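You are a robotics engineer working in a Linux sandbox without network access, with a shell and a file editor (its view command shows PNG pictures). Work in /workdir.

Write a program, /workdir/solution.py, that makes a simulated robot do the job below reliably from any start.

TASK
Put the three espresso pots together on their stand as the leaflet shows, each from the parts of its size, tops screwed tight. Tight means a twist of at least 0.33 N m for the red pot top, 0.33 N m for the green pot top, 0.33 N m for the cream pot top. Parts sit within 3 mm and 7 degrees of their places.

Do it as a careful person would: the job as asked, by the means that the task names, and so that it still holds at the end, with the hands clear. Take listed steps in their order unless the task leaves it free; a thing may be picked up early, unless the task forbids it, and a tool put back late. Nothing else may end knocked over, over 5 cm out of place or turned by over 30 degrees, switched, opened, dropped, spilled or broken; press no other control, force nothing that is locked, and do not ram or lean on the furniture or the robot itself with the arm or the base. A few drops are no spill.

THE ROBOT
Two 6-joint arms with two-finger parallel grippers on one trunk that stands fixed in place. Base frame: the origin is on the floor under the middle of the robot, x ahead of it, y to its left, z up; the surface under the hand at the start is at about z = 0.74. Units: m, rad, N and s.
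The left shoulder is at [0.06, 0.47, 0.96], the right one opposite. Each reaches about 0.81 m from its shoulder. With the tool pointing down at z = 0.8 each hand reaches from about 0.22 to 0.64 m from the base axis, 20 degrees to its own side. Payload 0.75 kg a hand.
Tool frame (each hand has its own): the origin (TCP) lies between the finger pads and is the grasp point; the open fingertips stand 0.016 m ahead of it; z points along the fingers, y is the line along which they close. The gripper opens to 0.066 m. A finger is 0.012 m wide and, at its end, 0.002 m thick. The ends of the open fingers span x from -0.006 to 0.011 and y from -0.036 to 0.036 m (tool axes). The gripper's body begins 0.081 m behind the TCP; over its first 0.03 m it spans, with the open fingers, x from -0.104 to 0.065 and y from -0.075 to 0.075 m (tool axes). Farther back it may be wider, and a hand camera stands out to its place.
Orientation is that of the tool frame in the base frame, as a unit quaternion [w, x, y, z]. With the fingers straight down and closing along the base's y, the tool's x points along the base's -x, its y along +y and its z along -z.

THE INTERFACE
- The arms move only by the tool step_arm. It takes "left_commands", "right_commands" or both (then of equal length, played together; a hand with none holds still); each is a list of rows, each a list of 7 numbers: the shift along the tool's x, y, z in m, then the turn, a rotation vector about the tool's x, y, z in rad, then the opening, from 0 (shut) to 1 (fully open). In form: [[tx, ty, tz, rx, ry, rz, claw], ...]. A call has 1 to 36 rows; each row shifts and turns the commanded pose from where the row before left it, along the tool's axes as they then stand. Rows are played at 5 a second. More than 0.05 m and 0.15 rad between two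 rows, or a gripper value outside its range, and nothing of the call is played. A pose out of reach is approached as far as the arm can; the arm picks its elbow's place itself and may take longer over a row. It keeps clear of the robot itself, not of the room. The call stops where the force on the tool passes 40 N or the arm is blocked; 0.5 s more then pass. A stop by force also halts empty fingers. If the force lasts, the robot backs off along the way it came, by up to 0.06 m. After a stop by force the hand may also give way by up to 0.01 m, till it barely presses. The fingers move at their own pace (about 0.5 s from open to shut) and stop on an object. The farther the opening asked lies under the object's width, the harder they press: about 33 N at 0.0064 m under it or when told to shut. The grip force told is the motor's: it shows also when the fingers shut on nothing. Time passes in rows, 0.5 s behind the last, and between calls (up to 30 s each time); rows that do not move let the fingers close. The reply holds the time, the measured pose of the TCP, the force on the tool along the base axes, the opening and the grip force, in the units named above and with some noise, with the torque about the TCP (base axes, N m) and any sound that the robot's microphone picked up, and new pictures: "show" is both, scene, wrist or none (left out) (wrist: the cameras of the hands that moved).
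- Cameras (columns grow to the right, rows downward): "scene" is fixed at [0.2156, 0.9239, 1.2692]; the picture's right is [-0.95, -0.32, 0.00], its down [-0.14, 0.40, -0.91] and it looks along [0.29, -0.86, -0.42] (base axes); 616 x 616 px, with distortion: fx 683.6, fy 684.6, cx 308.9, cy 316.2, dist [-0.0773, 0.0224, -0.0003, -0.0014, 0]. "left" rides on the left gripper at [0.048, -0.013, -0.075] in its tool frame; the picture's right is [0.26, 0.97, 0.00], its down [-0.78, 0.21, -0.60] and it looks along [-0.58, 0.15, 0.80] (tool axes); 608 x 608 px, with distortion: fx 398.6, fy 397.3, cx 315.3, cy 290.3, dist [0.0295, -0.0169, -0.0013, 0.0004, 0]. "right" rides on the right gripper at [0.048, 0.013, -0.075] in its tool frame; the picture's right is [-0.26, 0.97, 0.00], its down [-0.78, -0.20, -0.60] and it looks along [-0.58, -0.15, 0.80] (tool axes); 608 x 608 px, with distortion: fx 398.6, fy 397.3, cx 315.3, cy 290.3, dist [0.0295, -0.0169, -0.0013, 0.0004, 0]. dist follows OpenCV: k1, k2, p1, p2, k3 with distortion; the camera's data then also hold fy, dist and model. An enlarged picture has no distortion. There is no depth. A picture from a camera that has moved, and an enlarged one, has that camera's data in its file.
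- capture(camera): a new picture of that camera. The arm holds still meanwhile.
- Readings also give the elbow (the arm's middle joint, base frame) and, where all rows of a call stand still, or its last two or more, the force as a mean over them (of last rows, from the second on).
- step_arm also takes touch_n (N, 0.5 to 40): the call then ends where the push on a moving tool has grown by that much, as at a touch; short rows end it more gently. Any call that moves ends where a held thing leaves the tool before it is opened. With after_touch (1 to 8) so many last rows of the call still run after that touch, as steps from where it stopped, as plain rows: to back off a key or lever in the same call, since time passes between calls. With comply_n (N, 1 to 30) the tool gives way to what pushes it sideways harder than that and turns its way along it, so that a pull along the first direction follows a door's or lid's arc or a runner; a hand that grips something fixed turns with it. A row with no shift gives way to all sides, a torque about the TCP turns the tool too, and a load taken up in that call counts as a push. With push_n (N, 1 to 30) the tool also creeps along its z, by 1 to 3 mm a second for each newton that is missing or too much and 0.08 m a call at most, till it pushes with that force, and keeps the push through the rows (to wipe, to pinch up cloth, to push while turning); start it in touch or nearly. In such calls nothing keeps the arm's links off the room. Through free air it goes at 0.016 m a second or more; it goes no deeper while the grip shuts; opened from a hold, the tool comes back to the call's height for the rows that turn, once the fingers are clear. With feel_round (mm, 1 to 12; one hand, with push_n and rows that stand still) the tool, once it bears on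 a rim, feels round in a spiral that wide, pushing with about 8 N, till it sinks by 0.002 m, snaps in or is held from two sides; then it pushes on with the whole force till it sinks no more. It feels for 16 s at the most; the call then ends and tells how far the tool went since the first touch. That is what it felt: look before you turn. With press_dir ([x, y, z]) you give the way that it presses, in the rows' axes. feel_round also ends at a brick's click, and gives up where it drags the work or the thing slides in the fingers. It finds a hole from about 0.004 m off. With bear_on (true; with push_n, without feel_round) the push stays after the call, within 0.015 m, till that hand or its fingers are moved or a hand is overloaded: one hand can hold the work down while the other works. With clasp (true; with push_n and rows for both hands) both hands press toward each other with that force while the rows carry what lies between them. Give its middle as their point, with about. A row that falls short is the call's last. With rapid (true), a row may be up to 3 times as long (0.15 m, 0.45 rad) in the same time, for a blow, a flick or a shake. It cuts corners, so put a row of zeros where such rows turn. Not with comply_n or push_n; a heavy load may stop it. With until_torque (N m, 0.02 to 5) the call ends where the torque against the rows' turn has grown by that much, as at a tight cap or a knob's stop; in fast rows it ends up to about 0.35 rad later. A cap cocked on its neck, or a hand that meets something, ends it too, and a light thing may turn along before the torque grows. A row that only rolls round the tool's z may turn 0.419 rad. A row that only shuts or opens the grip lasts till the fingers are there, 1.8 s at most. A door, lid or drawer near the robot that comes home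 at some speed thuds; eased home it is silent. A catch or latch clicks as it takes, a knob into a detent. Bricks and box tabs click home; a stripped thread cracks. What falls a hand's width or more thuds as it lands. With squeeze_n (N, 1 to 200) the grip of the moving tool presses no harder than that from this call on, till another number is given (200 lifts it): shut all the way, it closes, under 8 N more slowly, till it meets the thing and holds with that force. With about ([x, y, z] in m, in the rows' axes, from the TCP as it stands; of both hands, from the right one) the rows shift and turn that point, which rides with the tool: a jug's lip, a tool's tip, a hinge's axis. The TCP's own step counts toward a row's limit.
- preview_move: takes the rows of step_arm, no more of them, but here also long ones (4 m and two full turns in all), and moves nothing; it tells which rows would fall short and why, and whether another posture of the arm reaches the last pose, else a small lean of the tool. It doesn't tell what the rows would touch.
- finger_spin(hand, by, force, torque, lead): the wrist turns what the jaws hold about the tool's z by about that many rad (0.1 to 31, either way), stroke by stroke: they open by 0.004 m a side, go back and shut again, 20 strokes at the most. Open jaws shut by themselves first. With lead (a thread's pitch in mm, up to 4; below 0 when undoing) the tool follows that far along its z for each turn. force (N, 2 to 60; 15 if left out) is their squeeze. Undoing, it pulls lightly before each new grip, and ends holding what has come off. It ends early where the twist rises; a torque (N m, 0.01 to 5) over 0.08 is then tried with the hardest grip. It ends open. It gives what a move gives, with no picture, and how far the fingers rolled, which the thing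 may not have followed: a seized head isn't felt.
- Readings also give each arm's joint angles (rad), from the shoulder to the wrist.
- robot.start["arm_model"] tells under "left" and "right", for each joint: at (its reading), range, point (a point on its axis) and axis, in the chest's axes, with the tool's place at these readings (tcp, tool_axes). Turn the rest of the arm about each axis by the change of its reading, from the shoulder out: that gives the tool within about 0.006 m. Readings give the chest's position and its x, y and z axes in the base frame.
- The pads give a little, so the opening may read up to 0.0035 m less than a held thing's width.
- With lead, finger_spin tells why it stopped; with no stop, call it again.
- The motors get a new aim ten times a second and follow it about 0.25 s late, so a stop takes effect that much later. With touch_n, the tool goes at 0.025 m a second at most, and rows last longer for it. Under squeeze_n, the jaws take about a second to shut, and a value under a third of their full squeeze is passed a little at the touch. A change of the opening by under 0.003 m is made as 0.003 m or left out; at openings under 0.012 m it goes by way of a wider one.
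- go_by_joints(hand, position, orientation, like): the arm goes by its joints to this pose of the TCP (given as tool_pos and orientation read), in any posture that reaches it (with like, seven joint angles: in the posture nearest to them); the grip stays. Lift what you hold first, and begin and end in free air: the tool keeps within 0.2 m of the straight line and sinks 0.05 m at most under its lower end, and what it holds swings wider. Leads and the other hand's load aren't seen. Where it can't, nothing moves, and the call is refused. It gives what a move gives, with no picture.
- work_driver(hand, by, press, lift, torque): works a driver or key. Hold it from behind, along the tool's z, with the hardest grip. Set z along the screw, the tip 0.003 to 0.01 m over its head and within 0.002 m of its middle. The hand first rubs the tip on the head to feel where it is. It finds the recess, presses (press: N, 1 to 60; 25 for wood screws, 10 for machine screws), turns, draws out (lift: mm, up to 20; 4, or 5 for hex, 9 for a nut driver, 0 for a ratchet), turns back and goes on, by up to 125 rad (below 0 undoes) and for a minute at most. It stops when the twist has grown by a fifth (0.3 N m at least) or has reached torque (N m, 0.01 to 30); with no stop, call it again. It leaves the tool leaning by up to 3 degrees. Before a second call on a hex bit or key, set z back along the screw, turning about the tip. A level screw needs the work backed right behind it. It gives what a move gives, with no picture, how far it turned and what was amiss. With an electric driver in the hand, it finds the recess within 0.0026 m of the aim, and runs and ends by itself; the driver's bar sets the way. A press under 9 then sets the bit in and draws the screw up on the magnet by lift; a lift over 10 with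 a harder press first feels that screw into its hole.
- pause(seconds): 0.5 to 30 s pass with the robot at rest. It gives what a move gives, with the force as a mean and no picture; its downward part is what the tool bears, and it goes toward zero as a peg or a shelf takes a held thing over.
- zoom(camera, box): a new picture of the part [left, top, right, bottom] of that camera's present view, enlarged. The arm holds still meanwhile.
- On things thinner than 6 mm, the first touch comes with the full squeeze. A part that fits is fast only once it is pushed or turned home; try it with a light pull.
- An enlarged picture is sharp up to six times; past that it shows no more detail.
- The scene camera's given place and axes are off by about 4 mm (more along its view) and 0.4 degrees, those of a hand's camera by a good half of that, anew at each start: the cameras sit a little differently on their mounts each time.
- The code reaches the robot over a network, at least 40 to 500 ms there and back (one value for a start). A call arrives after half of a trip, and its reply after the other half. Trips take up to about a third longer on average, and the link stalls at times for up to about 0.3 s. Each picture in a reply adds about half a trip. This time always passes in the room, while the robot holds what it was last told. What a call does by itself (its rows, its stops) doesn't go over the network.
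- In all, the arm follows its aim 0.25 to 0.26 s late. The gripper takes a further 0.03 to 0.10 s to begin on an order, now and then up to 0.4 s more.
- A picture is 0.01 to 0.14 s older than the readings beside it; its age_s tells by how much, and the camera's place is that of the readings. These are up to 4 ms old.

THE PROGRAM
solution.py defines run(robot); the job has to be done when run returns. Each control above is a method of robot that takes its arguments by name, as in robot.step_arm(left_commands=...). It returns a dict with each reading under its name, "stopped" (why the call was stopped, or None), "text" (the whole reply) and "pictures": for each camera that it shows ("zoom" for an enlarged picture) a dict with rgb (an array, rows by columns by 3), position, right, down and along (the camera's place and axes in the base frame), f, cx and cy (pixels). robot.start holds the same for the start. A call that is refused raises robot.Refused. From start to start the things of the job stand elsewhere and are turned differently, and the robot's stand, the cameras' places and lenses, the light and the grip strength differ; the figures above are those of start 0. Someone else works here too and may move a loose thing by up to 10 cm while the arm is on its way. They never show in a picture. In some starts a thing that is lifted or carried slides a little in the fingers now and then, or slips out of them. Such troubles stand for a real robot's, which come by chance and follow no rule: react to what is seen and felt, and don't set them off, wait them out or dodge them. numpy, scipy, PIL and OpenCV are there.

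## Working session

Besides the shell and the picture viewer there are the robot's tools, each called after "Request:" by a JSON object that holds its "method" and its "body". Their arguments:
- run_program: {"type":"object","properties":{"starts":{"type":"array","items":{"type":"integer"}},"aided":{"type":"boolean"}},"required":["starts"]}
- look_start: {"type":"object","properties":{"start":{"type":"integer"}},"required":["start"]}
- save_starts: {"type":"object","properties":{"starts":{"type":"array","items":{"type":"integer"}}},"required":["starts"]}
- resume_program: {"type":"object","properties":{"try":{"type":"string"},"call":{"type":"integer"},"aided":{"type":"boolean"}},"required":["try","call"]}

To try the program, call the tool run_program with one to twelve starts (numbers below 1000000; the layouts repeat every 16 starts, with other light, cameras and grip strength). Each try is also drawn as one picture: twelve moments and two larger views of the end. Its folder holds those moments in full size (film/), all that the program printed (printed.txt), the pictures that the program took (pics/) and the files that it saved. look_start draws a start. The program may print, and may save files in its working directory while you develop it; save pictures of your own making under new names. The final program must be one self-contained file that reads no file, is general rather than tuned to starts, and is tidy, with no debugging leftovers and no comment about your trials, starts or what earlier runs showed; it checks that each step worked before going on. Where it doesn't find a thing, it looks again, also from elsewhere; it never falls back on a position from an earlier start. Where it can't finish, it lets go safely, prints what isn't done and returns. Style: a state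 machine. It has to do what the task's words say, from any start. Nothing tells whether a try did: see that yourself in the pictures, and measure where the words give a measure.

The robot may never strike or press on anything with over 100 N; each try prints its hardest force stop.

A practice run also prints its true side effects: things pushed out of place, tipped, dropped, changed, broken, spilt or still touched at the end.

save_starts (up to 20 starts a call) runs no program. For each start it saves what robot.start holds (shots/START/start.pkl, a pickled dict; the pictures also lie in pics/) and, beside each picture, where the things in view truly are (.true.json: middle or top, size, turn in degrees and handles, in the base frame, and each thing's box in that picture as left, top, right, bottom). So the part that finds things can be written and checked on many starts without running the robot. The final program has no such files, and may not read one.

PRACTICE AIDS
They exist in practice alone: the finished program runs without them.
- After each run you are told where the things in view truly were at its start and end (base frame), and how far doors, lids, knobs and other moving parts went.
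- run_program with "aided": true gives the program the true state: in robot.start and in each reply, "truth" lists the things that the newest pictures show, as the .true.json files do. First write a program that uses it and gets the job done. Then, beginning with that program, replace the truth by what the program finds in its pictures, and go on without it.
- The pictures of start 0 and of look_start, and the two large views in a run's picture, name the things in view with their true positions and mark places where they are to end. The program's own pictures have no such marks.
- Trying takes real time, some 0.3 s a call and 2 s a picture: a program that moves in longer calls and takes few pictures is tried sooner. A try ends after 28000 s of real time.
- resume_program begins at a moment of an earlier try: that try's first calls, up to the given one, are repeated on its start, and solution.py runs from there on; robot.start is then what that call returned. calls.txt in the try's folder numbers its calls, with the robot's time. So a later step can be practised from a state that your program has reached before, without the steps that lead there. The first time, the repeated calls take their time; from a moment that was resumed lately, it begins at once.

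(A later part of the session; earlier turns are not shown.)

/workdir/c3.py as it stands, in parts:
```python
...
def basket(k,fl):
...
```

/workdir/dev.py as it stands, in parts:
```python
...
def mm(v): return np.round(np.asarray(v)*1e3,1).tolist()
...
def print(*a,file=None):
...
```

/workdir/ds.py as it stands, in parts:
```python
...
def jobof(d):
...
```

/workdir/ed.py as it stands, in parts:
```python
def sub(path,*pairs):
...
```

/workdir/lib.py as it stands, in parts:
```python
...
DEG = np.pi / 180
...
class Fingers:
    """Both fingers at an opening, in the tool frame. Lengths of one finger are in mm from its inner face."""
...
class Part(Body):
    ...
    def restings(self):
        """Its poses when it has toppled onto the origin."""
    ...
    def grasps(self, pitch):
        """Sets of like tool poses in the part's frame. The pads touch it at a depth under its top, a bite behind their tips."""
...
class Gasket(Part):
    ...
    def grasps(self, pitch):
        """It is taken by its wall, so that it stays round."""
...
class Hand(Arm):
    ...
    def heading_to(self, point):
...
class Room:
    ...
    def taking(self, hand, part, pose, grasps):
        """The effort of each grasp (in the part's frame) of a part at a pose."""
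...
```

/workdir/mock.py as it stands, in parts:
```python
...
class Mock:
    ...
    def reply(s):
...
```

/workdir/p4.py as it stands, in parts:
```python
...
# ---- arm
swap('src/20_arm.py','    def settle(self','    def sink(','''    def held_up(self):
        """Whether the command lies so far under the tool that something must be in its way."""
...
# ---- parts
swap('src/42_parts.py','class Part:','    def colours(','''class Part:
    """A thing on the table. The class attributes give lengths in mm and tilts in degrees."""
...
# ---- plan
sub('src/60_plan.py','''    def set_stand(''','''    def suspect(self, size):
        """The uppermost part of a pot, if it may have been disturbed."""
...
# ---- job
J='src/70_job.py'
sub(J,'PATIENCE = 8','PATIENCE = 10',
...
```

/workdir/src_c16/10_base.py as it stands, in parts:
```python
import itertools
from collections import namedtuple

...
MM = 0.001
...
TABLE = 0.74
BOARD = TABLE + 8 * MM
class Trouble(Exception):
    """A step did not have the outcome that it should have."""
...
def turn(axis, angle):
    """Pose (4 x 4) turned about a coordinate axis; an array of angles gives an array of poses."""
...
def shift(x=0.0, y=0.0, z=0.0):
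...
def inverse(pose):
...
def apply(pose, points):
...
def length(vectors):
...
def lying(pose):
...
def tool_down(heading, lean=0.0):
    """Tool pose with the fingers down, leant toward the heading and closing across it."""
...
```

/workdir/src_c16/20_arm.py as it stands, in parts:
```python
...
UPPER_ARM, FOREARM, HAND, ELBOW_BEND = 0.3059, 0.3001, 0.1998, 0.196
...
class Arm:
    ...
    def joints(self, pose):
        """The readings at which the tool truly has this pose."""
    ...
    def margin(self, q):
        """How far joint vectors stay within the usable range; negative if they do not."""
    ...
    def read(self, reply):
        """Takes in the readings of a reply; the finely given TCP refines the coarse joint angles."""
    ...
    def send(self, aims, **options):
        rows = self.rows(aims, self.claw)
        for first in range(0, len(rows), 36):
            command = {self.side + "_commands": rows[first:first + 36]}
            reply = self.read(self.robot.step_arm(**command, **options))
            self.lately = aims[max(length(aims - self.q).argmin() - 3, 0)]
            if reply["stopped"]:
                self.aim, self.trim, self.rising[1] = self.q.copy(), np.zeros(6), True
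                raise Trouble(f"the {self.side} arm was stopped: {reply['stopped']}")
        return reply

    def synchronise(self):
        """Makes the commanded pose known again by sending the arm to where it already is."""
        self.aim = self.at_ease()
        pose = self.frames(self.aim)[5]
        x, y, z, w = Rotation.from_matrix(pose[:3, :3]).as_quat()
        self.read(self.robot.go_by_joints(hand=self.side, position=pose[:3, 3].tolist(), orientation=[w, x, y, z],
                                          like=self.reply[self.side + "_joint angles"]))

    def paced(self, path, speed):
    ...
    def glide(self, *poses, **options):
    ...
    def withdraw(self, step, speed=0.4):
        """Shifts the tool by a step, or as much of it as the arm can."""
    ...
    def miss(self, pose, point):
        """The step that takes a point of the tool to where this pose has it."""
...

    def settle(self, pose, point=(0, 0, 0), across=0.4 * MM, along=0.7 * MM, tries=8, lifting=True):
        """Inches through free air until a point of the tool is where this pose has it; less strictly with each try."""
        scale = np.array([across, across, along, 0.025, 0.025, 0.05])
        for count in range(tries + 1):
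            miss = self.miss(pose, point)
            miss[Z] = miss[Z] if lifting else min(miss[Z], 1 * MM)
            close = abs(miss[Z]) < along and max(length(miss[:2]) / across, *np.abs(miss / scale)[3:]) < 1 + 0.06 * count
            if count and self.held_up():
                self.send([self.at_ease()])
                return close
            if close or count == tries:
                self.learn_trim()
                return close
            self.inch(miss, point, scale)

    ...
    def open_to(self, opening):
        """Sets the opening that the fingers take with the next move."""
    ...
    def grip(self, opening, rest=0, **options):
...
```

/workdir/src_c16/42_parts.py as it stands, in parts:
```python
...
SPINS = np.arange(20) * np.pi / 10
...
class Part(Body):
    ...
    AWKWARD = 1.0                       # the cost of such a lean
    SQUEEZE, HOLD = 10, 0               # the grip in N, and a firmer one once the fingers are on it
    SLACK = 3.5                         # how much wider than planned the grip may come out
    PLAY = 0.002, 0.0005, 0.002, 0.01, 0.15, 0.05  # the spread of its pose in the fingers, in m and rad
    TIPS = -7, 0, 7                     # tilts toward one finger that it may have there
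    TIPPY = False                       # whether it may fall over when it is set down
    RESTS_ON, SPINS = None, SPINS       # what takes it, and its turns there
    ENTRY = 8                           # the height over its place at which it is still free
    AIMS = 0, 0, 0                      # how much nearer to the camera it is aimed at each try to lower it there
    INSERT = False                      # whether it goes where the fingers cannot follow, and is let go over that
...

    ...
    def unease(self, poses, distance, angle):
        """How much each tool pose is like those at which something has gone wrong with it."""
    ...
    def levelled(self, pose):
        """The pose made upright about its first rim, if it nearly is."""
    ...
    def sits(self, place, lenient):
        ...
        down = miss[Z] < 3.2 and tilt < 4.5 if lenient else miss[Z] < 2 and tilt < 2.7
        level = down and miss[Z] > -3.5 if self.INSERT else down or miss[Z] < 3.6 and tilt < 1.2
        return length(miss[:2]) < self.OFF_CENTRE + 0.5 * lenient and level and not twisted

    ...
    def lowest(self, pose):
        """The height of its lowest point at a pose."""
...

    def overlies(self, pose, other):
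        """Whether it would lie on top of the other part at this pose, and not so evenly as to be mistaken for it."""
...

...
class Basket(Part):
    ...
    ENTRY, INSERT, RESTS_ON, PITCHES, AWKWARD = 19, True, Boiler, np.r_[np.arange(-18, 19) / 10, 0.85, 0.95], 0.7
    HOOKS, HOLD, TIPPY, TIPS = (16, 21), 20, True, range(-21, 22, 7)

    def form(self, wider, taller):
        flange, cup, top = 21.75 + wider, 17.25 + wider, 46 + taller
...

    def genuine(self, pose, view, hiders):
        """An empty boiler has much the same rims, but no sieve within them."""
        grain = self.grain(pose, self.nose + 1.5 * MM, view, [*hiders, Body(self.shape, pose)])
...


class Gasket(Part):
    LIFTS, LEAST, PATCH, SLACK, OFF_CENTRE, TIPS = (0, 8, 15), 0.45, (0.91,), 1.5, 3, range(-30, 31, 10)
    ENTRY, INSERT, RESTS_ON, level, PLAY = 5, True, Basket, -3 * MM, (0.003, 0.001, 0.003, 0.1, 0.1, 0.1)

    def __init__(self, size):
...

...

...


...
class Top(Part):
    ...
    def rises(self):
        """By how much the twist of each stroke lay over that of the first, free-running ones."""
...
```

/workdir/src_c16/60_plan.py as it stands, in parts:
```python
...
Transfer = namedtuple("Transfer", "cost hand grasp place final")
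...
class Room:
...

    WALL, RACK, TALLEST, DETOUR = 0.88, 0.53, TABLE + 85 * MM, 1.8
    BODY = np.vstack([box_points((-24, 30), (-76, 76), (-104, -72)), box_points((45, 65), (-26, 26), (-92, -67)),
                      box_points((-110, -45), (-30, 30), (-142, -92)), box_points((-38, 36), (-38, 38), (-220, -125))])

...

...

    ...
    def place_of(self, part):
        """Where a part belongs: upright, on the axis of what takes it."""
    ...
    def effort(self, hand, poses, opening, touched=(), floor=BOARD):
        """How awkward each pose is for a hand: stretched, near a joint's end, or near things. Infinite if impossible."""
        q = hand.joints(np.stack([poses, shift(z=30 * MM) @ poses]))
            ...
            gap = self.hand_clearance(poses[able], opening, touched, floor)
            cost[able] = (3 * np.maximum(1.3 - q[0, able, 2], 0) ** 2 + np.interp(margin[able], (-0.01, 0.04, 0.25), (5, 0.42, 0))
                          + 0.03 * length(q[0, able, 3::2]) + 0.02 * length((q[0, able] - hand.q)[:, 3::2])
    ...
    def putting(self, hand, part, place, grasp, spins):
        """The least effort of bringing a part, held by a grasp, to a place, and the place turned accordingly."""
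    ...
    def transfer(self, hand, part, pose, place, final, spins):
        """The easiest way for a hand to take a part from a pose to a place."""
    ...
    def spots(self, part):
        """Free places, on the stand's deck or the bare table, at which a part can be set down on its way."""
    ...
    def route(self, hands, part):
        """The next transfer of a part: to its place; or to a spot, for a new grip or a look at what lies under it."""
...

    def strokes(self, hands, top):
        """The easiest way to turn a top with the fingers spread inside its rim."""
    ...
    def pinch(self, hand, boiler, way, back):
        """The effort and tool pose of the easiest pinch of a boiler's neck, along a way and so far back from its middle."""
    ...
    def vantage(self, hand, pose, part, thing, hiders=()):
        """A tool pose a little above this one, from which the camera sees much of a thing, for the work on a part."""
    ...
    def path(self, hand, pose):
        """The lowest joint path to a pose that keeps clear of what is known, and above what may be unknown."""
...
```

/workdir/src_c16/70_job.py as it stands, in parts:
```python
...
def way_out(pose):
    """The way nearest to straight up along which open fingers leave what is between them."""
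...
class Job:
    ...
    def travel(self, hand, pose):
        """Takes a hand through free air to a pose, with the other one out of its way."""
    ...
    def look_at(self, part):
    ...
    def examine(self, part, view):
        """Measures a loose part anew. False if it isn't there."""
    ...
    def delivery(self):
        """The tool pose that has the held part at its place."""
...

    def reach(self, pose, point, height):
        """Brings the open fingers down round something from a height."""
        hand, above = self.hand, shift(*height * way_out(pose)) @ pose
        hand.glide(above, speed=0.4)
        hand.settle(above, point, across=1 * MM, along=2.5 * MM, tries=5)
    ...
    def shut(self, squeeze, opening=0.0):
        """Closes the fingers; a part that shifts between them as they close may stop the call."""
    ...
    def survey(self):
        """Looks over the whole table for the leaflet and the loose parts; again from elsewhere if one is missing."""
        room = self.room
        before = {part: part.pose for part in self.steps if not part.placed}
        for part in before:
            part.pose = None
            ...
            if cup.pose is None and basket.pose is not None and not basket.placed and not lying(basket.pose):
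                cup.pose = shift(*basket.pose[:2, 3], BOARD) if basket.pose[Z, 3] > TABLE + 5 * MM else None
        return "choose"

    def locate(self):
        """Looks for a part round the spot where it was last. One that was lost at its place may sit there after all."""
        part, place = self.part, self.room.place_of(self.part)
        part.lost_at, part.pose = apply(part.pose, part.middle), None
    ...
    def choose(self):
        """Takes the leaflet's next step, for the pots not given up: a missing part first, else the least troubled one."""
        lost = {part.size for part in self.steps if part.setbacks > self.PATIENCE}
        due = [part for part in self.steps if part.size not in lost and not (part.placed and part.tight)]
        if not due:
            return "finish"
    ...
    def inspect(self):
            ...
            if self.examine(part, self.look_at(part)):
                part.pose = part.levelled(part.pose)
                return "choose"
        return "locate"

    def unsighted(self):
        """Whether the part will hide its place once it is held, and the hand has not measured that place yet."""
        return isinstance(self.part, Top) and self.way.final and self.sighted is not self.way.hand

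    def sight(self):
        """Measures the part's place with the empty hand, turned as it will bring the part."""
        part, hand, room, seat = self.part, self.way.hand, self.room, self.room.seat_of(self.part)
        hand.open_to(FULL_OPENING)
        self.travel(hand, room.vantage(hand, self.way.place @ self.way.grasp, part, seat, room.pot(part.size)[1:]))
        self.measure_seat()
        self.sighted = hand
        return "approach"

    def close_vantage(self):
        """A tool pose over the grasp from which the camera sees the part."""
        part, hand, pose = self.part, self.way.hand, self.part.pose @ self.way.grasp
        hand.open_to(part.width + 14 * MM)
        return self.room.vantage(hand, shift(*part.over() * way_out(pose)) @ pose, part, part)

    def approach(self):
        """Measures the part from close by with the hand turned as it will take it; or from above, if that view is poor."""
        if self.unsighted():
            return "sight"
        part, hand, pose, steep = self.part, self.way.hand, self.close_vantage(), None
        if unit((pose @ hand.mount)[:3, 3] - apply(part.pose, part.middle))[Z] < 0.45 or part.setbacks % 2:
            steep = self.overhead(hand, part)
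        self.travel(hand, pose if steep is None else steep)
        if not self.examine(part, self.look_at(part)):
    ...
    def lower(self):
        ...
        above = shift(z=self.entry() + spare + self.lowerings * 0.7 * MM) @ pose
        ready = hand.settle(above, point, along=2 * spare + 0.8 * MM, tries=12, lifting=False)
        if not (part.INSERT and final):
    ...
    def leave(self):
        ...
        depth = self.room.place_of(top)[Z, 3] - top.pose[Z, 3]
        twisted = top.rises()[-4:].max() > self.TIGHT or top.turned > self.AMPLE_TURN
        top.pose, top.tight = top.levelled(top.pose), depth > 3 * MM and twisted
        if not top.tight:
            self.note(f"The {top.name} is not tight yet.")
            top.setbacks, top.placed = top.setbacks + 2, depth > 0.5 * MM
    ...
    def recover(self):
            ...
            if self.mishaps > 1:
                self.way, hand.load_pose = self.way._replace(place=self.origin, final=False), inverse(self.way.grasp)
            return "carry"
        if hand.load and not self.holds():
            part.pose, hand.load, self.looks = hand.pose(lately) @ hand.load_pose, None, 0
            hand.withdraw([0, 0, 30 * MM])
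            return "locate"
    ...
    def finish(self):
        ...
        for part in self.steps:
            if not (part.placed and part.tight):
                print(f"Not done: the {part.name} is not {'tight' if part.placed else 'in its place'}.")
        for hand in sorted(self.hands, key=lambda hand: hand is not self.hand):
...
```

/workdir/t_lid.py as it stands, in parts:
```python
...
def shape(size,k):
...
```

```bash
cd /workdir; grep -A26 "settled 723 724" runs/056_start107/dev.txt | cut -c1-150; grep -B7 -A12 "out of the" runs/056_start102/dev.txt | cut -c1-150; grep -n "lost_at" src/45_search.py; cat ed.py build.sh cap.py
```

```text
      settled 723 724 True [0.2, 0.1, 1.3]
      sink 724 729 [2.2, 1.7, 1.7] q [ 0.33  0.47  2.07 -1.34  0.77 -0.91]
731 == approach large top left cost 0.51 final True pitch 0.41 at [642.2, 436.1, 747.0]
731   sight
      seat_fit 733 large disc n60 sup 0.75 [-1.1, -0.4, -0.2] tilt 0.0
      seat_fit 733 large boiler n91 sup 0.38 [-1.0, 1.7, -0.1] tilt 0.1
733 == approach large top left cost 0.51 final True pitch 0.41 at [642.2, 436.1, 747.0]
      examined 735 large top n163 sup 0.71 [-0.9, -0.3, 1.0] tilt 0.1
735   take
      unsettled 737 742 [-1.4, 0.1, 0.2, -15.8, 15.3, -12.1]
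      open 2.9 of 2.6
744   carry
      held_fit 746 large top n61 sup 0.75 [0.6, -2.0, 0.7] tilt 1.1
746   lower
      held_fit 748 large top n59 sup 0.75 [0.0, -0.1, -0.0] tilt 0.5
      settled 748 750 True [0.0, 0.4, -3.7]
      sink 750 756 [0.3, -1.1, 1.7] q [-0.75  0.67  1.17  0.18  0.96 -0.64]
758   verify
      placed_fit 760 large top n172 sup 0.69 [0.8, -0.1, -0.3] tilt 0.2
      offset [0.6, 0.0, -0.0] choose True False 
760 == enter large top
      examined 762 large top n158 sup 0.79 [0.3, 0.1, -0.6] tilt 0.2
      way left [0.3  0.6  0.42] span 49.1 of 52.1 q [-0.83  0.67  1.22  0.42  0.77 -0.68]
      fz 14/12/14:2:127,0 14/12/12:2:126,0 14/11/15:2:126,0 14/13/17:3:125,0 14/11/14:3:125,0 14/12/15:3:126,0 14/13/17:3:125,0 14/13/18:3:125,0 14/10
      twists [0.17, 0.16, 0.19, 0.2, 0.22, 0.21, 0.24, 0.2, 0.24, 0.21, 0.16, 0.28, 0.0, 0.21, 0.34, 0.78, 0.8] turned 14.3
886   leave
      examined 890 large top n153 sup 0.74 [-2.4, 1.8, -0.4] tilt 0.2
368   take
      unsettled 371 376 [0.1, 1.2, -1.6, -18.5, 9.6, 0.8]
      open 3.5 of 4.5
378   carry
      held_fit 380 medium gasket n161 sup 0.75 [-19.6, 1.7, -15.4] tilt 45.3
      seat_fit 381 medium basket n89 sup 0.78 [0.3, -1.3, -0.5] tilt 0.0
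381   lower
      >> In state lower: a pose is out of the left arm's reach
      !! recover None open 3.2
381   recover
384   carry
      held_fit 386 medium gasket n86 sup 0.29 [0.3, 0.1, 0.0] tilt 0.9
      >> In state carry: the medium gasket is not seen well in the fingers
      !! recover None open 3.2
386   recover
389   carry
      >> In state carry: the left arm was stopped: stopped in row 28 (left hand): the held thing left the tool; the commanded pose is now the measured
      !! recover stopped in row 28 (left hand): the held thing left the tool; the commanded pose is now the measured one open 0.0
390   recover
      !! locate None open 0.0
204:        for offset in sorted(itertools.product((-0.055, 0, 0.055), repeat=2), key=length) if part.lost_at is not None else ():
205:            place = part.lost_at[:2] + offset
def sub(path,*pairs):
    s=open('/workdir/'+path).read()
    for a,b in zip(pairs[::2],pairs[1::2]):
        assert s.count(a)==1,(s.count(a),a)
        s=s.replace(a,b)
    open('/workdir/'+path,'w').write(s)
def swap(path,start,end,new):
    s=open('/workdir/'+path).read(); assert s.count(start)==1,(s.count(start),start)
    i=s.index(start); j=s.index(end,i+1) if end else len(s)
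    open('/workdir/'+path,'w').write(s[:i]+new+s[j:])
#!/bin/bash
# build.sh [extra files]: solution.py = src/* + extras
cd /workdir; cat src/*.py "$@" > solution.py; cat src/*.py > lib.py; python3 -m py_compile solution.py
def STOP_AT(job): return job.hand.reply.get('time_s',0)>2200 and job.state=='choose' or job.hand.reply.get('time_s',0)>2400
```

```bash
cd /workdir; cat > /tmp/e18.py <<'E'
import sys; sys.path.insert(0,'/workdir')
from ed import *
sub('src/10_base.py','import itertools\n','import contextlib\nimport itertools\n')
sub('src/20_arm.py',
'''                raise Trouble(f"the {self.side} arm was stopped: {reply['stopped']}")
        return reply
''','''                raise Trouble(f"the {self.side} arm was stopped: {reply['stopped']}")
            if "hand out of reach" in reply["text"]:
                self.synchronise()
                if first + 36 < len(rows) or length(self.aim - aims[-1]) > 0.2:
                    raise Trouble(f"the {self.side} arm fell short of its aim")
        return reply
''',
'''        self.read(self.robot.go_by_joints(hand=self.side, position=pose[:3, 3].tolist(), orientation=[w, x, y, z],
                                          like=self.reply[self.side + "_joint angles"]))
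''','''        with contextlib.suppress(self.robot.Refused):
            self.read(self.robot.go_by_joints(hand=self.side, position=pose[:3, 3].tolist(), orientation=[w, x, y, z],
                                              like=self.reply[self.side + "_joint angles"]))
''',
'''tries=8, lifting=True):
        """Inches through free air until a point of the tool is where this pose has it; less strictly with each try."""
''','''tries=8, sag=0.0):
        """Inches through free air until a point of the tool is where this pose has it; less strictly with each try.

        With a sag, the tool may stay under the pose, but gives up once it has sunk by more than that.
        """
''',
'''            miss[Z] = miss[Z] if lifting else min(miss[Z], 1 * MM)
''','''            if 0 < sag < miss[Z]:
                return False
            miss[Z] = min(miss[Z], 1 * MM) if sag else miss[Z]
''')
sub('src/42_parts.py',
'''    AIMS = 0, 0, 0 ''','''    SAG = 30                            # how far it may sink under that height while it is lined up
    AIMS = 0, 0, 0 ''',
'''        level = down and miss[Z] > -3.5 if self.INSERT else down or miss[Z] < 3.6 and tilt < 1.2
''','''        upright = miss[Z] < 3.8 and tilt < min(1.4 + 0.5 * self.setbacks, 2.7)
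        level = down and miss[Z] > -3.5 if self.INSERT else down or upright
''',
'''    HOOKS, HOLD, TIPPY, TIPS = (16, 21), 20, True, range(-21, 22, 7)
''','''    HOOKS, HOLD, TIPPY, TIPS = (16, 21), 20, True, range(-21, 22, 7)
    PINCH = 23                          # the opening before a pinch of its wall or its stem
''',
'''    def genuine(self, pose, view, hiders):
        """An empty boiler''','''    def pinches(self):
        """Tool poses in its frame for a makeshift grip of its wall or its stem."""
        top, wall = self.shape.height, self.width / 2 - 3 * MM
        sets = [shift(0, side * wall, top - self.depth) @ tool_down(0, np.arange(-9, 10) / 10) @ shift(z=self.bite)
                for side in (1, -1)]
        sets += [shift(z=top - 39 * MM) @ tool_down(0, side * np.arange(15, 25) / 10) @ shift(z=3 * MM) for side in (1, -1)]
        return np.vstack(turn(Z, np.arange(40) * np.pi / 20)[:, None] @ np.vstack(sets) @ shift(*-Fingers.TIP))

    def genuine(self, pose, view, hiders):
        """An empty boiler''',
'''    ENTRY, INSERT, RESTS_ON, level, PLAY = 5, True, Basket, -3 * MM, (0.003, 0.001, 0.003, 0.1, 0.1, 0.1)
''','''    ENTRY, SAG, INSERT, RESTS_ON, level = 5.5, 2.6, True, Basket, -3 * MM
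    PLAY = 0.003, 0.001, 0.003, 0.1, 0.1, 0.1
''',
'''    def overlies(self''','''    def done(self):
        return self.placed and self.tight

    def overlies(self''')
sub('src/60_plan.py',
'''    WALL, RACK, TALLEST, DETOUR = 0.88, 0.53, TABLE + 85 * MM, 1.8
''','''    WALL, RACK, TALLEST, DETOUR = 0.88, 0.53, TABLE + 85 * MM, 1.8
    TRUNK = np.array([0.24, 0.3, 0.885])    # the corner of the room that a wrist leaves to the robot's body
''',
'''stretched, near a joint's end, or near things.''','''stretched, near a joint's end, the trunk or things.''',
'''            cost[able] = (3 * np.maximum''','''            cramped = (np.abs(apply(poses[able], [[0, 0, -HAND]])[:, 0]) < self.TRUNK).all(-1)
            cost[able] = (10 * cramped + 3 * np.maximum''',
'''    def strokes(self, hands, top):''','''    def fetching(self, hand, basket):
        """The least effort of bringing a toppled basket to a free spot by a pinch, and that transfer."""
        pinches, low, opening = basket.pinches(), basket.lowest(basket.pose), basket.PINCH * MM
        poses = basket.pose @ pinches
        cost = self.effort(hand, poses, opening, [basket], low - 2 * MM) + basket.unease(poses, 0.15, 0.3)
        lie = shift(*-apply(basket.pose, basket.middle)[:2], -low) @ basket.pose
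        places = np.vstack([spot @ turn(Z, SPINS) @ lie for spot in self.spots(basket)])
        further = self.effort(hand, places @ pinches[cost.argmin()], opening, [basket], TABLE - 4 * MM)
        return Transfer(cost.min() + further.min(), hand, pinches[cost.argmin()], places[further.argmin()], False)

    def strokes(self, hands, top):''')
sub('src/60_plan.py','''"""The least effort of bringing a toppled basket to a free spot by a pinch, and that transfer."""''','''"""The easiest way for a hand to bring a toppled basket to a free spot by a pinch."""''')
sub('src/70_job.py',
'''    def reach(self, pose, point, height):
        """Brings the open fingers down round something from a height."""
        hand, above = self.hand, shift(*height * way_out(pose)) @ pose
''','''    def reach(self, pose, point, height, way=None):
        """Brings the open fingers down round something from a height, along the way out or against a given one."""
        hand, above = self.hand, shift(*height * (way_out(pose) if way is None else way)) @ pose
''',
'''                cup.pose = shift(*basket.pose[:2, 3], BOARD) if basket.pose[Z, 3] > TABLE + 5 * MM else None
        return "choose"
''','''                cup.pose = shift(*basket.pose[:2, 3], BOARD) if basket.pose[Z, 3] > TABLE + 5 * MM else None
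        if self.part and self.part.pose is None and self.part.lost_at is not None:
            self.part.pose = room.place_of(self.part)
            return "verify"
        return "choose"
''',
'''again from elsewhere if one is missing."""''','''again from elsewhere if one is missing.

        A part that has slipped and lies nowhere on the table may have fallen into its place.
        """''',
'''        lost = {part.size for part in self.steps if part.setbacks > self.PATIENCE}
        due = [part for part in self.steps if part.size not in lost and not (part.placed and part.tight)]
''','''        lost = {part.size for part in self.steps if part.setbacks > self.PATIENCE and not part.done()}
        due = [part for part in self.steps if part.size not in lost and not part.done()]
''',
'''                part.pose = part.levelled(part.pose)
                return "choose"
        return "locate"
''','''                part.pose = part.levelled(part.pose)
                toppled = isinstance(part, Basket) and lying(part.pose)
                return "fetch" if toppled and self.room.route(self.hands, part).cost == np.inf else "choose"
        return "locate"

    def fetch(self):
        """Brings a toppled basket that is too far out for a proper grip nearer, by a pinch of its wall or its stem."""
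        part, room, back = self.part, self.room, shift(z=-25 * MM)
        for measured in (False, True):
            way = min((room.fetching(hand, part) for hand in self.hands), key=lambda way: way.cost)
            if way.cost == np.inf:
                raise Trouble(f"no hand can fetch the {part.name}")
            hand, pose = way.hand, part.pose @ way.grasp
            hand.open_to(part.PINCH * MM)
            self.travel(hand, shift(z=20 * MM) @ pose @ back if measured else room.vantage(hand, pose @ back, part, part))
            if not measured:
                self.examine(part, self.look_at(part))
        self.reach(pose, Fingers.TIP, 25 * MM, -pose[:3, Z])
        self.shut(15)
        if hand.opening < 1.5 * MM:
            raise Trouble(f"the fingers did not close on the {part.name}")
        hand.load, hand.load_pose = part, inverse(hand.pose()) @ part.pose
        hand.withdraw([0, 0, 40 * MM], speed=0.3)
        pose = way.place @ inverse(hand.load_pose)
        self.travel(hand, shift(z=30 * MM) @ pose)
        hand.glide(shift(z=3 * MM) @ pose, speed=0.2, rest=1)
        part.pose, hand.load = way.place, None
        hand.grip(part.PINCH * MM)
        hand.glide(hand.pose() @ back, shift(z=25 * MM) @ hand.pose() @ back, speed=0.3)
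        return "choose"
''',
'tries=12, lifting=False)','tries=12, sag=part.SAG * MM)',
'''        twisted = top.rises()[-4:].max() > self.TIGHT or top.turned > self.AMPLE_TURN
        top.pose, top.tight = top.levelled(top.pose), depth > 3 * MM and twisted
        if not top.tight:
''','''        twist = top.rises()[-8:].max()
        top.pose = top.levelled(top.pose)
        top.tight = depth > 3 * MM and (twist > self.TIGHT or top.turned > self.AMPLE_TURN)
        print(f"The {top.name} has gone down by {depth / MM:.1f} mm, and a twist of {twist:.2f} N m was felt.")
        if not top.tight:
''',
'''                self.way, hand.load_pose = self.way._replace(place=self.origin, final=False), inverse(self.way.grasp)
''','''                self.way, hand.load_pose = self.way._replace(place=self.origin, final=False), inverse(self.way.grasp)
            elif self.way.final and not hand.margin(hand.joints(self.delivery())) > 0:
                part.pose, grasp = self.origin, inverse(hand.load_pose)
                self.way = self.way._replace(place=self.room.putting(hand, part, self.way.place, grasp, part.SPINS)[1])
''',
'''            if not (part.placed and part.tight):
                print(f"Not done''','''            if not part.done():
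                print(f"Not done''')
E
python3 /tmp/e18.py && ./build.sh dev.py cap.py && cat > k11.py <<'E'
from ds import *
import time
for ck in ['050_start80/ck0225_locate.pkl','050_start86/ck0241_locate.pkl','056_start105/ck0244_locate.pkl','056_start105/ck0325_inspect.pkl']:
    j=jobof(dict(ck='runs/'+ck)); p=j.part; room=j.room; t=time.time()
    w=min((room.fetching(h,p) for h in j.hands),key=lambda w:w.cost); P=p.pose@w.grasp; E=w.place@w.grasp
    print(ck,w.hand.side,'cost %.1f'%w.cost,'tip in part',mm(apply(w.grasp,Fingers.TIP)),'z',np.round(P[:3,2],2),'y',np.round(P[:3,1],2),'to',mm(w.place[:3,3]),np.round(E[:3,2],2),'%.1fs'%(time.time()-t))
    if w.cost<np.inf:
        p.pose=w.place; print('    then',room.route(j.hands,p).cost)
E
python3 k11.py; grep -n "text" mock.py | head
```

```text
050_start80/ck0225_locate.pkl left cost inf tip in part [-5.5, 18.9, 37.6] z [0.92 0.19 0.35] y [ 0.06 -0.93  0.35] to [678.4, -3.9, 744.0] [0.92 0.19 0.35] 0.0s
050_start86/ck0241_locate.pkl left cost inf tip in part [-5.5, 18.9, 37.6] z [-0.37 -0.84  0.39] y [-0.83  0.49  0.27] to [331.9, -102.4, 744.0] [-0.37 -0.84  0.39] 0.0s
056_start105/ck0244_locate.pkl right cost 11.0 tip in part [21.6, 8.9, 45.6] z [ 0.52  0.12 -0.84] y [-0.77 -0.35 -0.53] to [412.9, -24.8, 744.0] [ 0.52  0.12 -0.84] 0.0s
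    then 0.5514016528474289
056_start105/ck0325_inspect.pkl right cost 11.2 tip in part [21.6, 8.9, 45.6] z [ 0.52  0.12 -0.85] y [-0.77 -0.35 -0.52] to [412.9, -24.7, 744.0] [ 0.52  0.12 -0.85] 0.0s
    then 0.5582978843483509
13:        r=dict(stopped=None,text='',pictures={},time_s=s.t)
```

```bash
cd /workdir; cat > k12.py <<'E'
from ds import *
j=jobof(dict(ck='runs/056_start105/ck0325_inspect.pkl')); room=j.room; h=j.hands[1]
for size in (0,1):
  p=room.parts[Basket,size]; p.placed=False; p.failures=[]
  o=room.parts[Basket,1-size]; o.pose=None
  for y in (-0.36,-0.5):
    print(p.name,y,'  alpha 0..330')
    for d in (0.68,0.70,0.72,0.74,0.76):
        row=''
        for a in range(0,360,30):
            x=0.06+np.sqrt(d*d-(y+0.47)**2); rest=p.restings()[0]
            p.pose=shift(x,y,TABLE)@turn(Z,h.heading_to([x,y])+a*DEG)@rest
            spot=room.spots(p)[0]
            c=min(room.transfer(h,p,p.pose,spot@turn(Z,s)@rest,False,[0]).cost for s in (0,np.pi))
            if c==np.inf: c=min(room.taking(h,p,p.pose,p.grasps(q)[0]).min() for q in p.PITCHES)
            f=room.fetching(h,p).cost
            row+=' %3s/%-3s'%tuple('-' if v==np.inf else '%.0f'%v for v in(c,f))
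        print(' ',d,row)
E
time python3 k12.py
```

```text
small basket -0.36   alpha 0..330
  0.68    6/34   12/8    28/11    -/9     -/3     6/2     1/2     6/1    18/2     4/1     3/-     4/-  
  0.7    9/6    12/21    -/5    10/33   32/13    2/2     1/2     6/2    28/2    24/2     9/-    10/4  
  0.72    -/3    15/11    -/-     -/-     -/13    9/2    16/6    32/7     -/2     -/-    32/-    35/8  
  0.74    -/-     -/-     -/-     -/-     -/-     -/-    24/7     -/20    -/7     -/-     -/-     -/-  
  0.76    -/-     -/-     -/-     -/-     -/-     -/-     -/-     -/-     -/-     -/-     -/-     -/-  
small basket -0.5   alpha 0..330
  0.68    3/1     3/0     2/1     2/1     2/0     1/0     1/0     1/0     2/0     2/1     2/1     3/1  
  0.7    4/0     4/1     3/5     3/2     2/1     1/1     1/1     1/1     2/1     3/2     4/5     3/1  
  0.72    -/1    11/1     6/-     -/-     -/1     1/1     1/1     2/1     -/1     -/-     5/-     8/1  
  0.74    -/2     -/6     -/-     -/-     -/6     -/4     5/3     -/4     -/6     -/-     -/-     -/6  
  0.76    -/-     -/-     -/-     -/-     -/-     -/-     -/-     -/-     -/-     -/-     -/-     -/-  
medium basket -0.36   alpha 0..330
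  0.68    4/20    8/12   22/5     -/2    31/2     3/1     1/1     2/1    14/1     3/1     3/-     4/8  
  0.7    9/3     6/12   33/3    18/5     -/3     2/1     1/1     5/2    32/1    11/1     5/-     5/2  
  0.72    -/3     -/10    -/16    -/-     -/9     6/2     6/2    13/2     -/1     -/-     8/31   32/2  
  0.74    -/-     -/34    -/-     -/-     -/-     -/9    25/4     -/7     -/5     -/-     -/-     -/20 
  0.76    -/-     -/-     -/-     -/-     -/-     -/-     -/-     -/-     -/-     -/-     -/-     -/-  
medium basket -0.5   alpha 0..330
  0.68    3/0     3/0     2/1     2/1     1/0     1/0     1/0     1/0     1/0     2/1     2/1     3/1  
  0.7    4/0     4/1     3/1     3/1     2/1     1/0     1/1     1/1     2/1     3/1     4/1     3/1  
  0.72    -/1    19/1     4/1     -/15    -/1     1/1     1/1     1/1     -/1     -/15    5/1     8/1  
  0.74    -/1     -/2     -/7     -/-     -/5     -/2     3/2     7/2     -/5     -/-     -/7     -/2  
  0.76    -/-     -/-     -/-     -/-     -/-     -/-     -/-     -/-     -/-     -/-     -/-     -/-  
real	0m21.587s
user	0m21.284s
sys	0m0.460s
```

```bash
cd /workdir; ./build.sh dev.py dry.py; timeout 200 python3 mock.py 041_start0 77 2>&1 | tail -3; grep -E ">>|Trace|Error" /tmp/mock/dev.txt | cut -c1-150 | head; tail -2 /tmp/mock/dev.txt; cat > e_f.py <<'E'
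RESUME='056_start105/ck0242_inspect.pkl'
def STOP_AT(job): return job.state=='choose' and (job.room.parts[Basket,1].placed or job.robot.n>340)
E
./build.sh dev.py e_f.py; sed -n 240,243p runs/056_start105/calls.txt
```

```text
      >> The small top has gone down by 5.3 mm, and a twist of 0.00 N m was felt.
      >> The medium top has gone down by 5.0 mm, and a twist of 0.00 N m was felt.
      >> The large top has gone down by 5.0 mm, and a twist of 0.00 N m was felt.
      offset [0.0, 0.0, 0.0] choose True True TRUE [-70.0, -741.0, -73.0] tilt 0 yaw -91.0 (-816)
893   finish
240 410.0 s capture
241 411.9 s step_arm
242 412.2 s capture
243 444.3 s step_arm
```

```bash
cd /workdir; ls; cat e_f.py; cat build.sh; ls runs | tail -30; wc -l src/*
```

```text
__pycache__
an.py
b1.py
b2.pkl
b2.py
b3.py
b4.pkl
b4.py
b5.py
b6.py
b7.pkl
b7.py
b8.py
b9.py
bias.py
both.sh
build.sh
c1.pkl
c1.py
c2.pkl
c2.py
c3.py
c4.py
cal2.py
cal3.pkl
cal3.py
cap.py
ck.py
dev.py
devlib.py
dry.py
ds.pkl
ds.py
dv.py
e1.py
e2.py
e3.py
e4.py
e5.py
e_f.py
e_hook.py
e_top.py
e_un.py
ed.py
exp.py
expl.py
fing.py
fitstand.py
fo.py
fs2.py
h1.py
h2.py
h3.py
h4.py
h5.py
h6.py
hy.py
k1.py
k10.py
k11.py
k12.py
k2.py
k3.py
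k4.py
k5.py
k6.py
k7.py
k8.py
k9.py
kin.py
l9.py
lag.pkl
lag0.py
lag1.py
lag2.py
leans.py
lib.py
ly.pkl
m0.py
mock.py
mon.sh
mont.py
mv.py
p1.py
p2.py
p3.py
p4.py
pics
pl.pkl
pl.py
pl2.py
q1.py
quant.py
runs
s1.py
s2.py
s3.py
s83.py
sec.py
shapefit.py
shots
shp.py
side.py
solution.py
src
src_c10
src_c11
src_c12
src_c13
src_c14
src_c15
src_c16
src_c7
src_c9
st.py
st2.py
stand0.pkl
stand1.pkl
start0
stiff.py
sv.py
t_a.py
t_ang.py
t_bas.py
t_bas2.py
t_cov.py
t_cup.py
t_dbg.py
t_find.py
t_g.py
t_gz.py
t_han.py
t_leaf.py
t_lf2.py
t_lid.py
t_loc.py
t_ly.py
t_ly2.py
t_ly3.py
t_mem.py
t_mint.py
t_mos.py
t_no.py
t_plan.py
t_rank.py
t_ring.py
t_s43.py
t_show.py
t_stand.py
t_str.py
t_sv.py
t_sv2.py
t_sv3.py
t_top.py
t_tum.py
t_ver.py
t_ver2.py
t_wall.py
t_why.py
th.py
tp.pkl
tp.py
tp2.py
tq.py
truth.py
v
v1.py
v2.py
v3.py
v3a.txt
v3b.txt
v4.py
v5.py
v6.py
vis.py
wb.pkl
wb.py
wb2.py
wb3.py
z1.py
z2.py
z3.py
zs.py
RESUME='056_start105/ck0242_inspect.pkl'
def STOP_AT(job): return job.state=='choose' and (job.room.parts[Basket,1].placed or job.robot.n>340)
#!/bin/bash
# build.sh [extra files]: solution.py = src/* + extras
cd /workdir; cat src/*.py "$@" > solution.py; cat src/*.py > lib.py; python3 -m py_compile solution.py
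049_start79
050_start80
050_start81
050_start82
050_start83
050_start85
050_start86
050_start87
050_start88
050_start89
050_start90
050_start91
050_start93
051_start88
052_start88
053_start87
054_start80
055_start76
056_start100
056_start101
056_start102
056_start103
056_start104
056_start105
056_start107
056_start108
056_start110
056_start111
056_start98
056_start99
    89 src/10_base.py
   269 src/20_arm.py
   184 src/30_vision.py
   156 src/40_shapes.py
   333 src/42_parts.py
   343 src/45_search.py
   109 src/50_hand.py
   228 src/60_plan.py
   647 src/70_job.py
  2358 total
```

Request:
{"method": "resume_program", "body": {"try": "056_start105", "call": 242, "aided": true}}

```text
start 105: the program ran to its end; ended at 641 s after 105 calls; force stops 1, the hardest at 40 N; side effects: none; picture: runs/057_start105/film.png
truly, at the start (base frame, m): pot stand middle [0.575, 0.061, 0.749], turned -90.0 degrees; small pot boiler middle [0.566, 0.261, 0.773], turned 130.0 degrees; small coffee basket middle [0.679, -0.105, 0.763], turned -106.0 degrees; small gasket middle [0.508, -0.26, 0.757], turned -90.0 degrees; small filter disc middle [0.428, -0.348, 0.757], turned -90.0 degrees; red pot lid middle [0.59, -0.172, 0.764], turned -90.0 degrees; medium pot boiler middle [0.683, 0.308, 0.777], turned -11.0 degrees; medium coffee basket middle [0.732, -0.29, 0.767], turned 46.0 degrees; medium gasket middle [0.508, -0.348, 0.757], turned -90.0 degrees; medium filter disc middle [0.428, -0.172, 0.757], turned -90.0 degrees; green pot lid middle [0.587, -0.467, 0.756], turned 66.0 degrees; large pot boiler middle [0.4, 0.105, 0.773], turned -177.0 degrees; large coffee basket middle [0.759, -0.474, 0.771], turned -140.0 degrees; large gasket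 middle [0.508, -0.172, 0.757], turned -90.0 degrees; large filter disc middle [0.428, -0.26, 0.757], turned -90.0 degrees; cream pot lid middle [0.59, -0.26, 0.764], turned -90.0 degrees
truly, at the end (base frame, m): pot stand middle [0.575, 0.061, 0.749], turned -90.0 degrees; small pot boiler middle [0.518, 0.134, 0.777], turned 109.0 degrees; small coffee basket middle [0.518, 0.135, 0.783], turned -27.0 degrees; small gasket middle [0.507, -0.262, 0.757], turned -90.0 degrees; small filter disc middle [0.426, -0.349, 0.757], turned -90.0 degrees; red pot lid middle [0.589, -0.174, 0.764], turned -90.0 degrees; medium pot boiler middle [0.523, -0.006, 0.781], turned -45.0 degrees; medium coffee basket middle [0.523, -0.007, 0.787], turned -123.0 degrees; medium gasket middle [0.506, -0.349, 0.757], turned -90.0 degrees; medium filter disc middle [0.427, -0.173, 0.757], turned -90.0 degrees; green pot lid middle [0.587, -0.467, 0.756], turned 66.0 degrees; large pot boiler middle [0.63, 0.062, 0.785], turned -70.0 degrees; large gasket middle [0.507, -0.173, 0.757], turned -90.0 degrees; large filter disc middle [0.427, -0.261, 0.757], turned -91.0 degrees; cream pot lid middle [0.589, -0.262, 0.764], turned -90.0 degrees; red pot top middle [0.429, 0.392, 0.779], turned 111.0 degrees
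```

```bash
cd /workdir; cat runs/057_start105/dev.txt | cut -c1-220 | head -220; cat runs/057_start105/printed.txt
```

```text
242   inspect
      examined 244 medium basket n174 sup 0.74 [0.2, -0.2, 2.8] tilt 63.1
244   fetch
      examined 246 medium basket n157 sup 0.71 [-1.3, -1.3, 0.7] tilt 63.2
      unsettled 248 250 [-2.7, -5.2, -7.5, 0.7, 21.5, -0.2]
      >> In state fetch: the right arm was stopped: stopped in row 1 (right hand): the force on the tool passed its limit at 40 N (the readings are from after the stop); the commanded pose is now the measured one
      !! recover stopped in row 1 (right hand): the force on the tool passed its limit at 40 N (the readings are from after the stop); the commanded pose is now the measured one open 23.0
252   recover
256 == approach large basket right cost 4.35 final False pitch 0.85 at [753.1, -480.9, 738.7]
      examined 258 large basket n169 sup 0.72 [-2.0, -3.4, 2.5] tilt 0.2
258   take
      open 59.0 of 59.5
265   carry
      held_fit 267 large basket n172 sup 0.67 [-1.5, 1.8, 1.0] tilt 0.5
267   lower
      held_fit 269 large basket n172 sup 0.67 [-0.1, 0.4, -0.0] tilt 0.3
      settled 269 274 True [0.2, -0.1, -3.4]
      sink 274 275 [-0.0, 0.6, 0.2] q [ 0.72  0.81  1.41  1.12  0.85 -1.96]
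277 == approach large basket left cost 1.09 final True pitch 0.85 at [390.0, 0.0, 740.0]
      examined 280 large basket n167 sup 0.75 [-0.7, 2.6, 0.8] tilt 0.2
280   take
      unsettled 284 289 [0.8, -1.1, 0.4, 17.2, -10.4, 7.1]
      open 58.3 of 59.5
292   carry
      held_fit 294 large basket n168 sup 0.73 [1.2, -0.0, 0.1] tilt 0.9
      seat_fit 295 large boiler n110 sup 0.41 [1.5, -1.9, 0.6] tilt 0.0
295   lower
      held_fit 297 large basket n167 sup 0.66 [-0.0, -0.1, -0.1] tilt 0.6
      settled 297 299 True [-0.4, -0.1, -3.5]
301   verify
      placed_fit 303 large basket n103 sup 0.80 [0.3, -1.8, -0.5] tilt 0.0
      offset [0.0, 0.0, 0.0] choose True True TRUE [0.0, 0.0, 0.0] tilt 0 yaw 0.0 (0)
      >> No hand can take the medium basket where it is seen.
303   inspect
      examined 306 medium basket n166 sup 0.71 [2.0, 1.4, -1.6] tilt 63.4
306   fetch
      examined 308 medium basket n137 sup 0.70 [-1.0, -1.2, 1.0] tilt 63.4
      unsettled 310 312 [-2.9, -1.0, -6.3, -5.8, 18.5, 1.9]
      unsettled 313 315 [-3.3, -1.1, -14.8, 1.3, 20.3, 5.8]
      >> In state fetch: the fingers did not close on the medium basket
      !! recover None open 0.0
316   recover
      >> No hand can take the medium basket where it is seen.
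      !! locate None open 13.0
320   locate
      cpu 47 s
326 == approach medium basket right cost 2.70 final True pitch 0.50 at [805.7, -390.1, 745.7]
      examined 328 medium basket n120 sup 0.76 [-0.4, -1.2, -0.7] tilt 63.5
328   take
      open 50.6 of 51.5
335   carry
      held_fit 337 medium basket n109 sup 0.74 [-0.3, -0.3, -0.9] tilt 1.2
      seat_fit 338 medium boiler n172 sup 0.36 [0.5, -1.1, 0.5] tilt 0.0
338   lower
      held_fit 340 medium basket n109 sup 0.72 [-0.1, 0.0, -0.0] tilt 0.2
      settled 340 343 True [0.0, -0.2, -2.3]
345   verify
      placed_fit 347 medium basket n112 sup 0.84 [-0.2, 0.2, -0.7] tilt 0.0
      offset [0.0, 0.0, 0.0] choose True True TRUE [0.0, -1.0, 0.0] tilt 0 yaw -123.0 (0)
```

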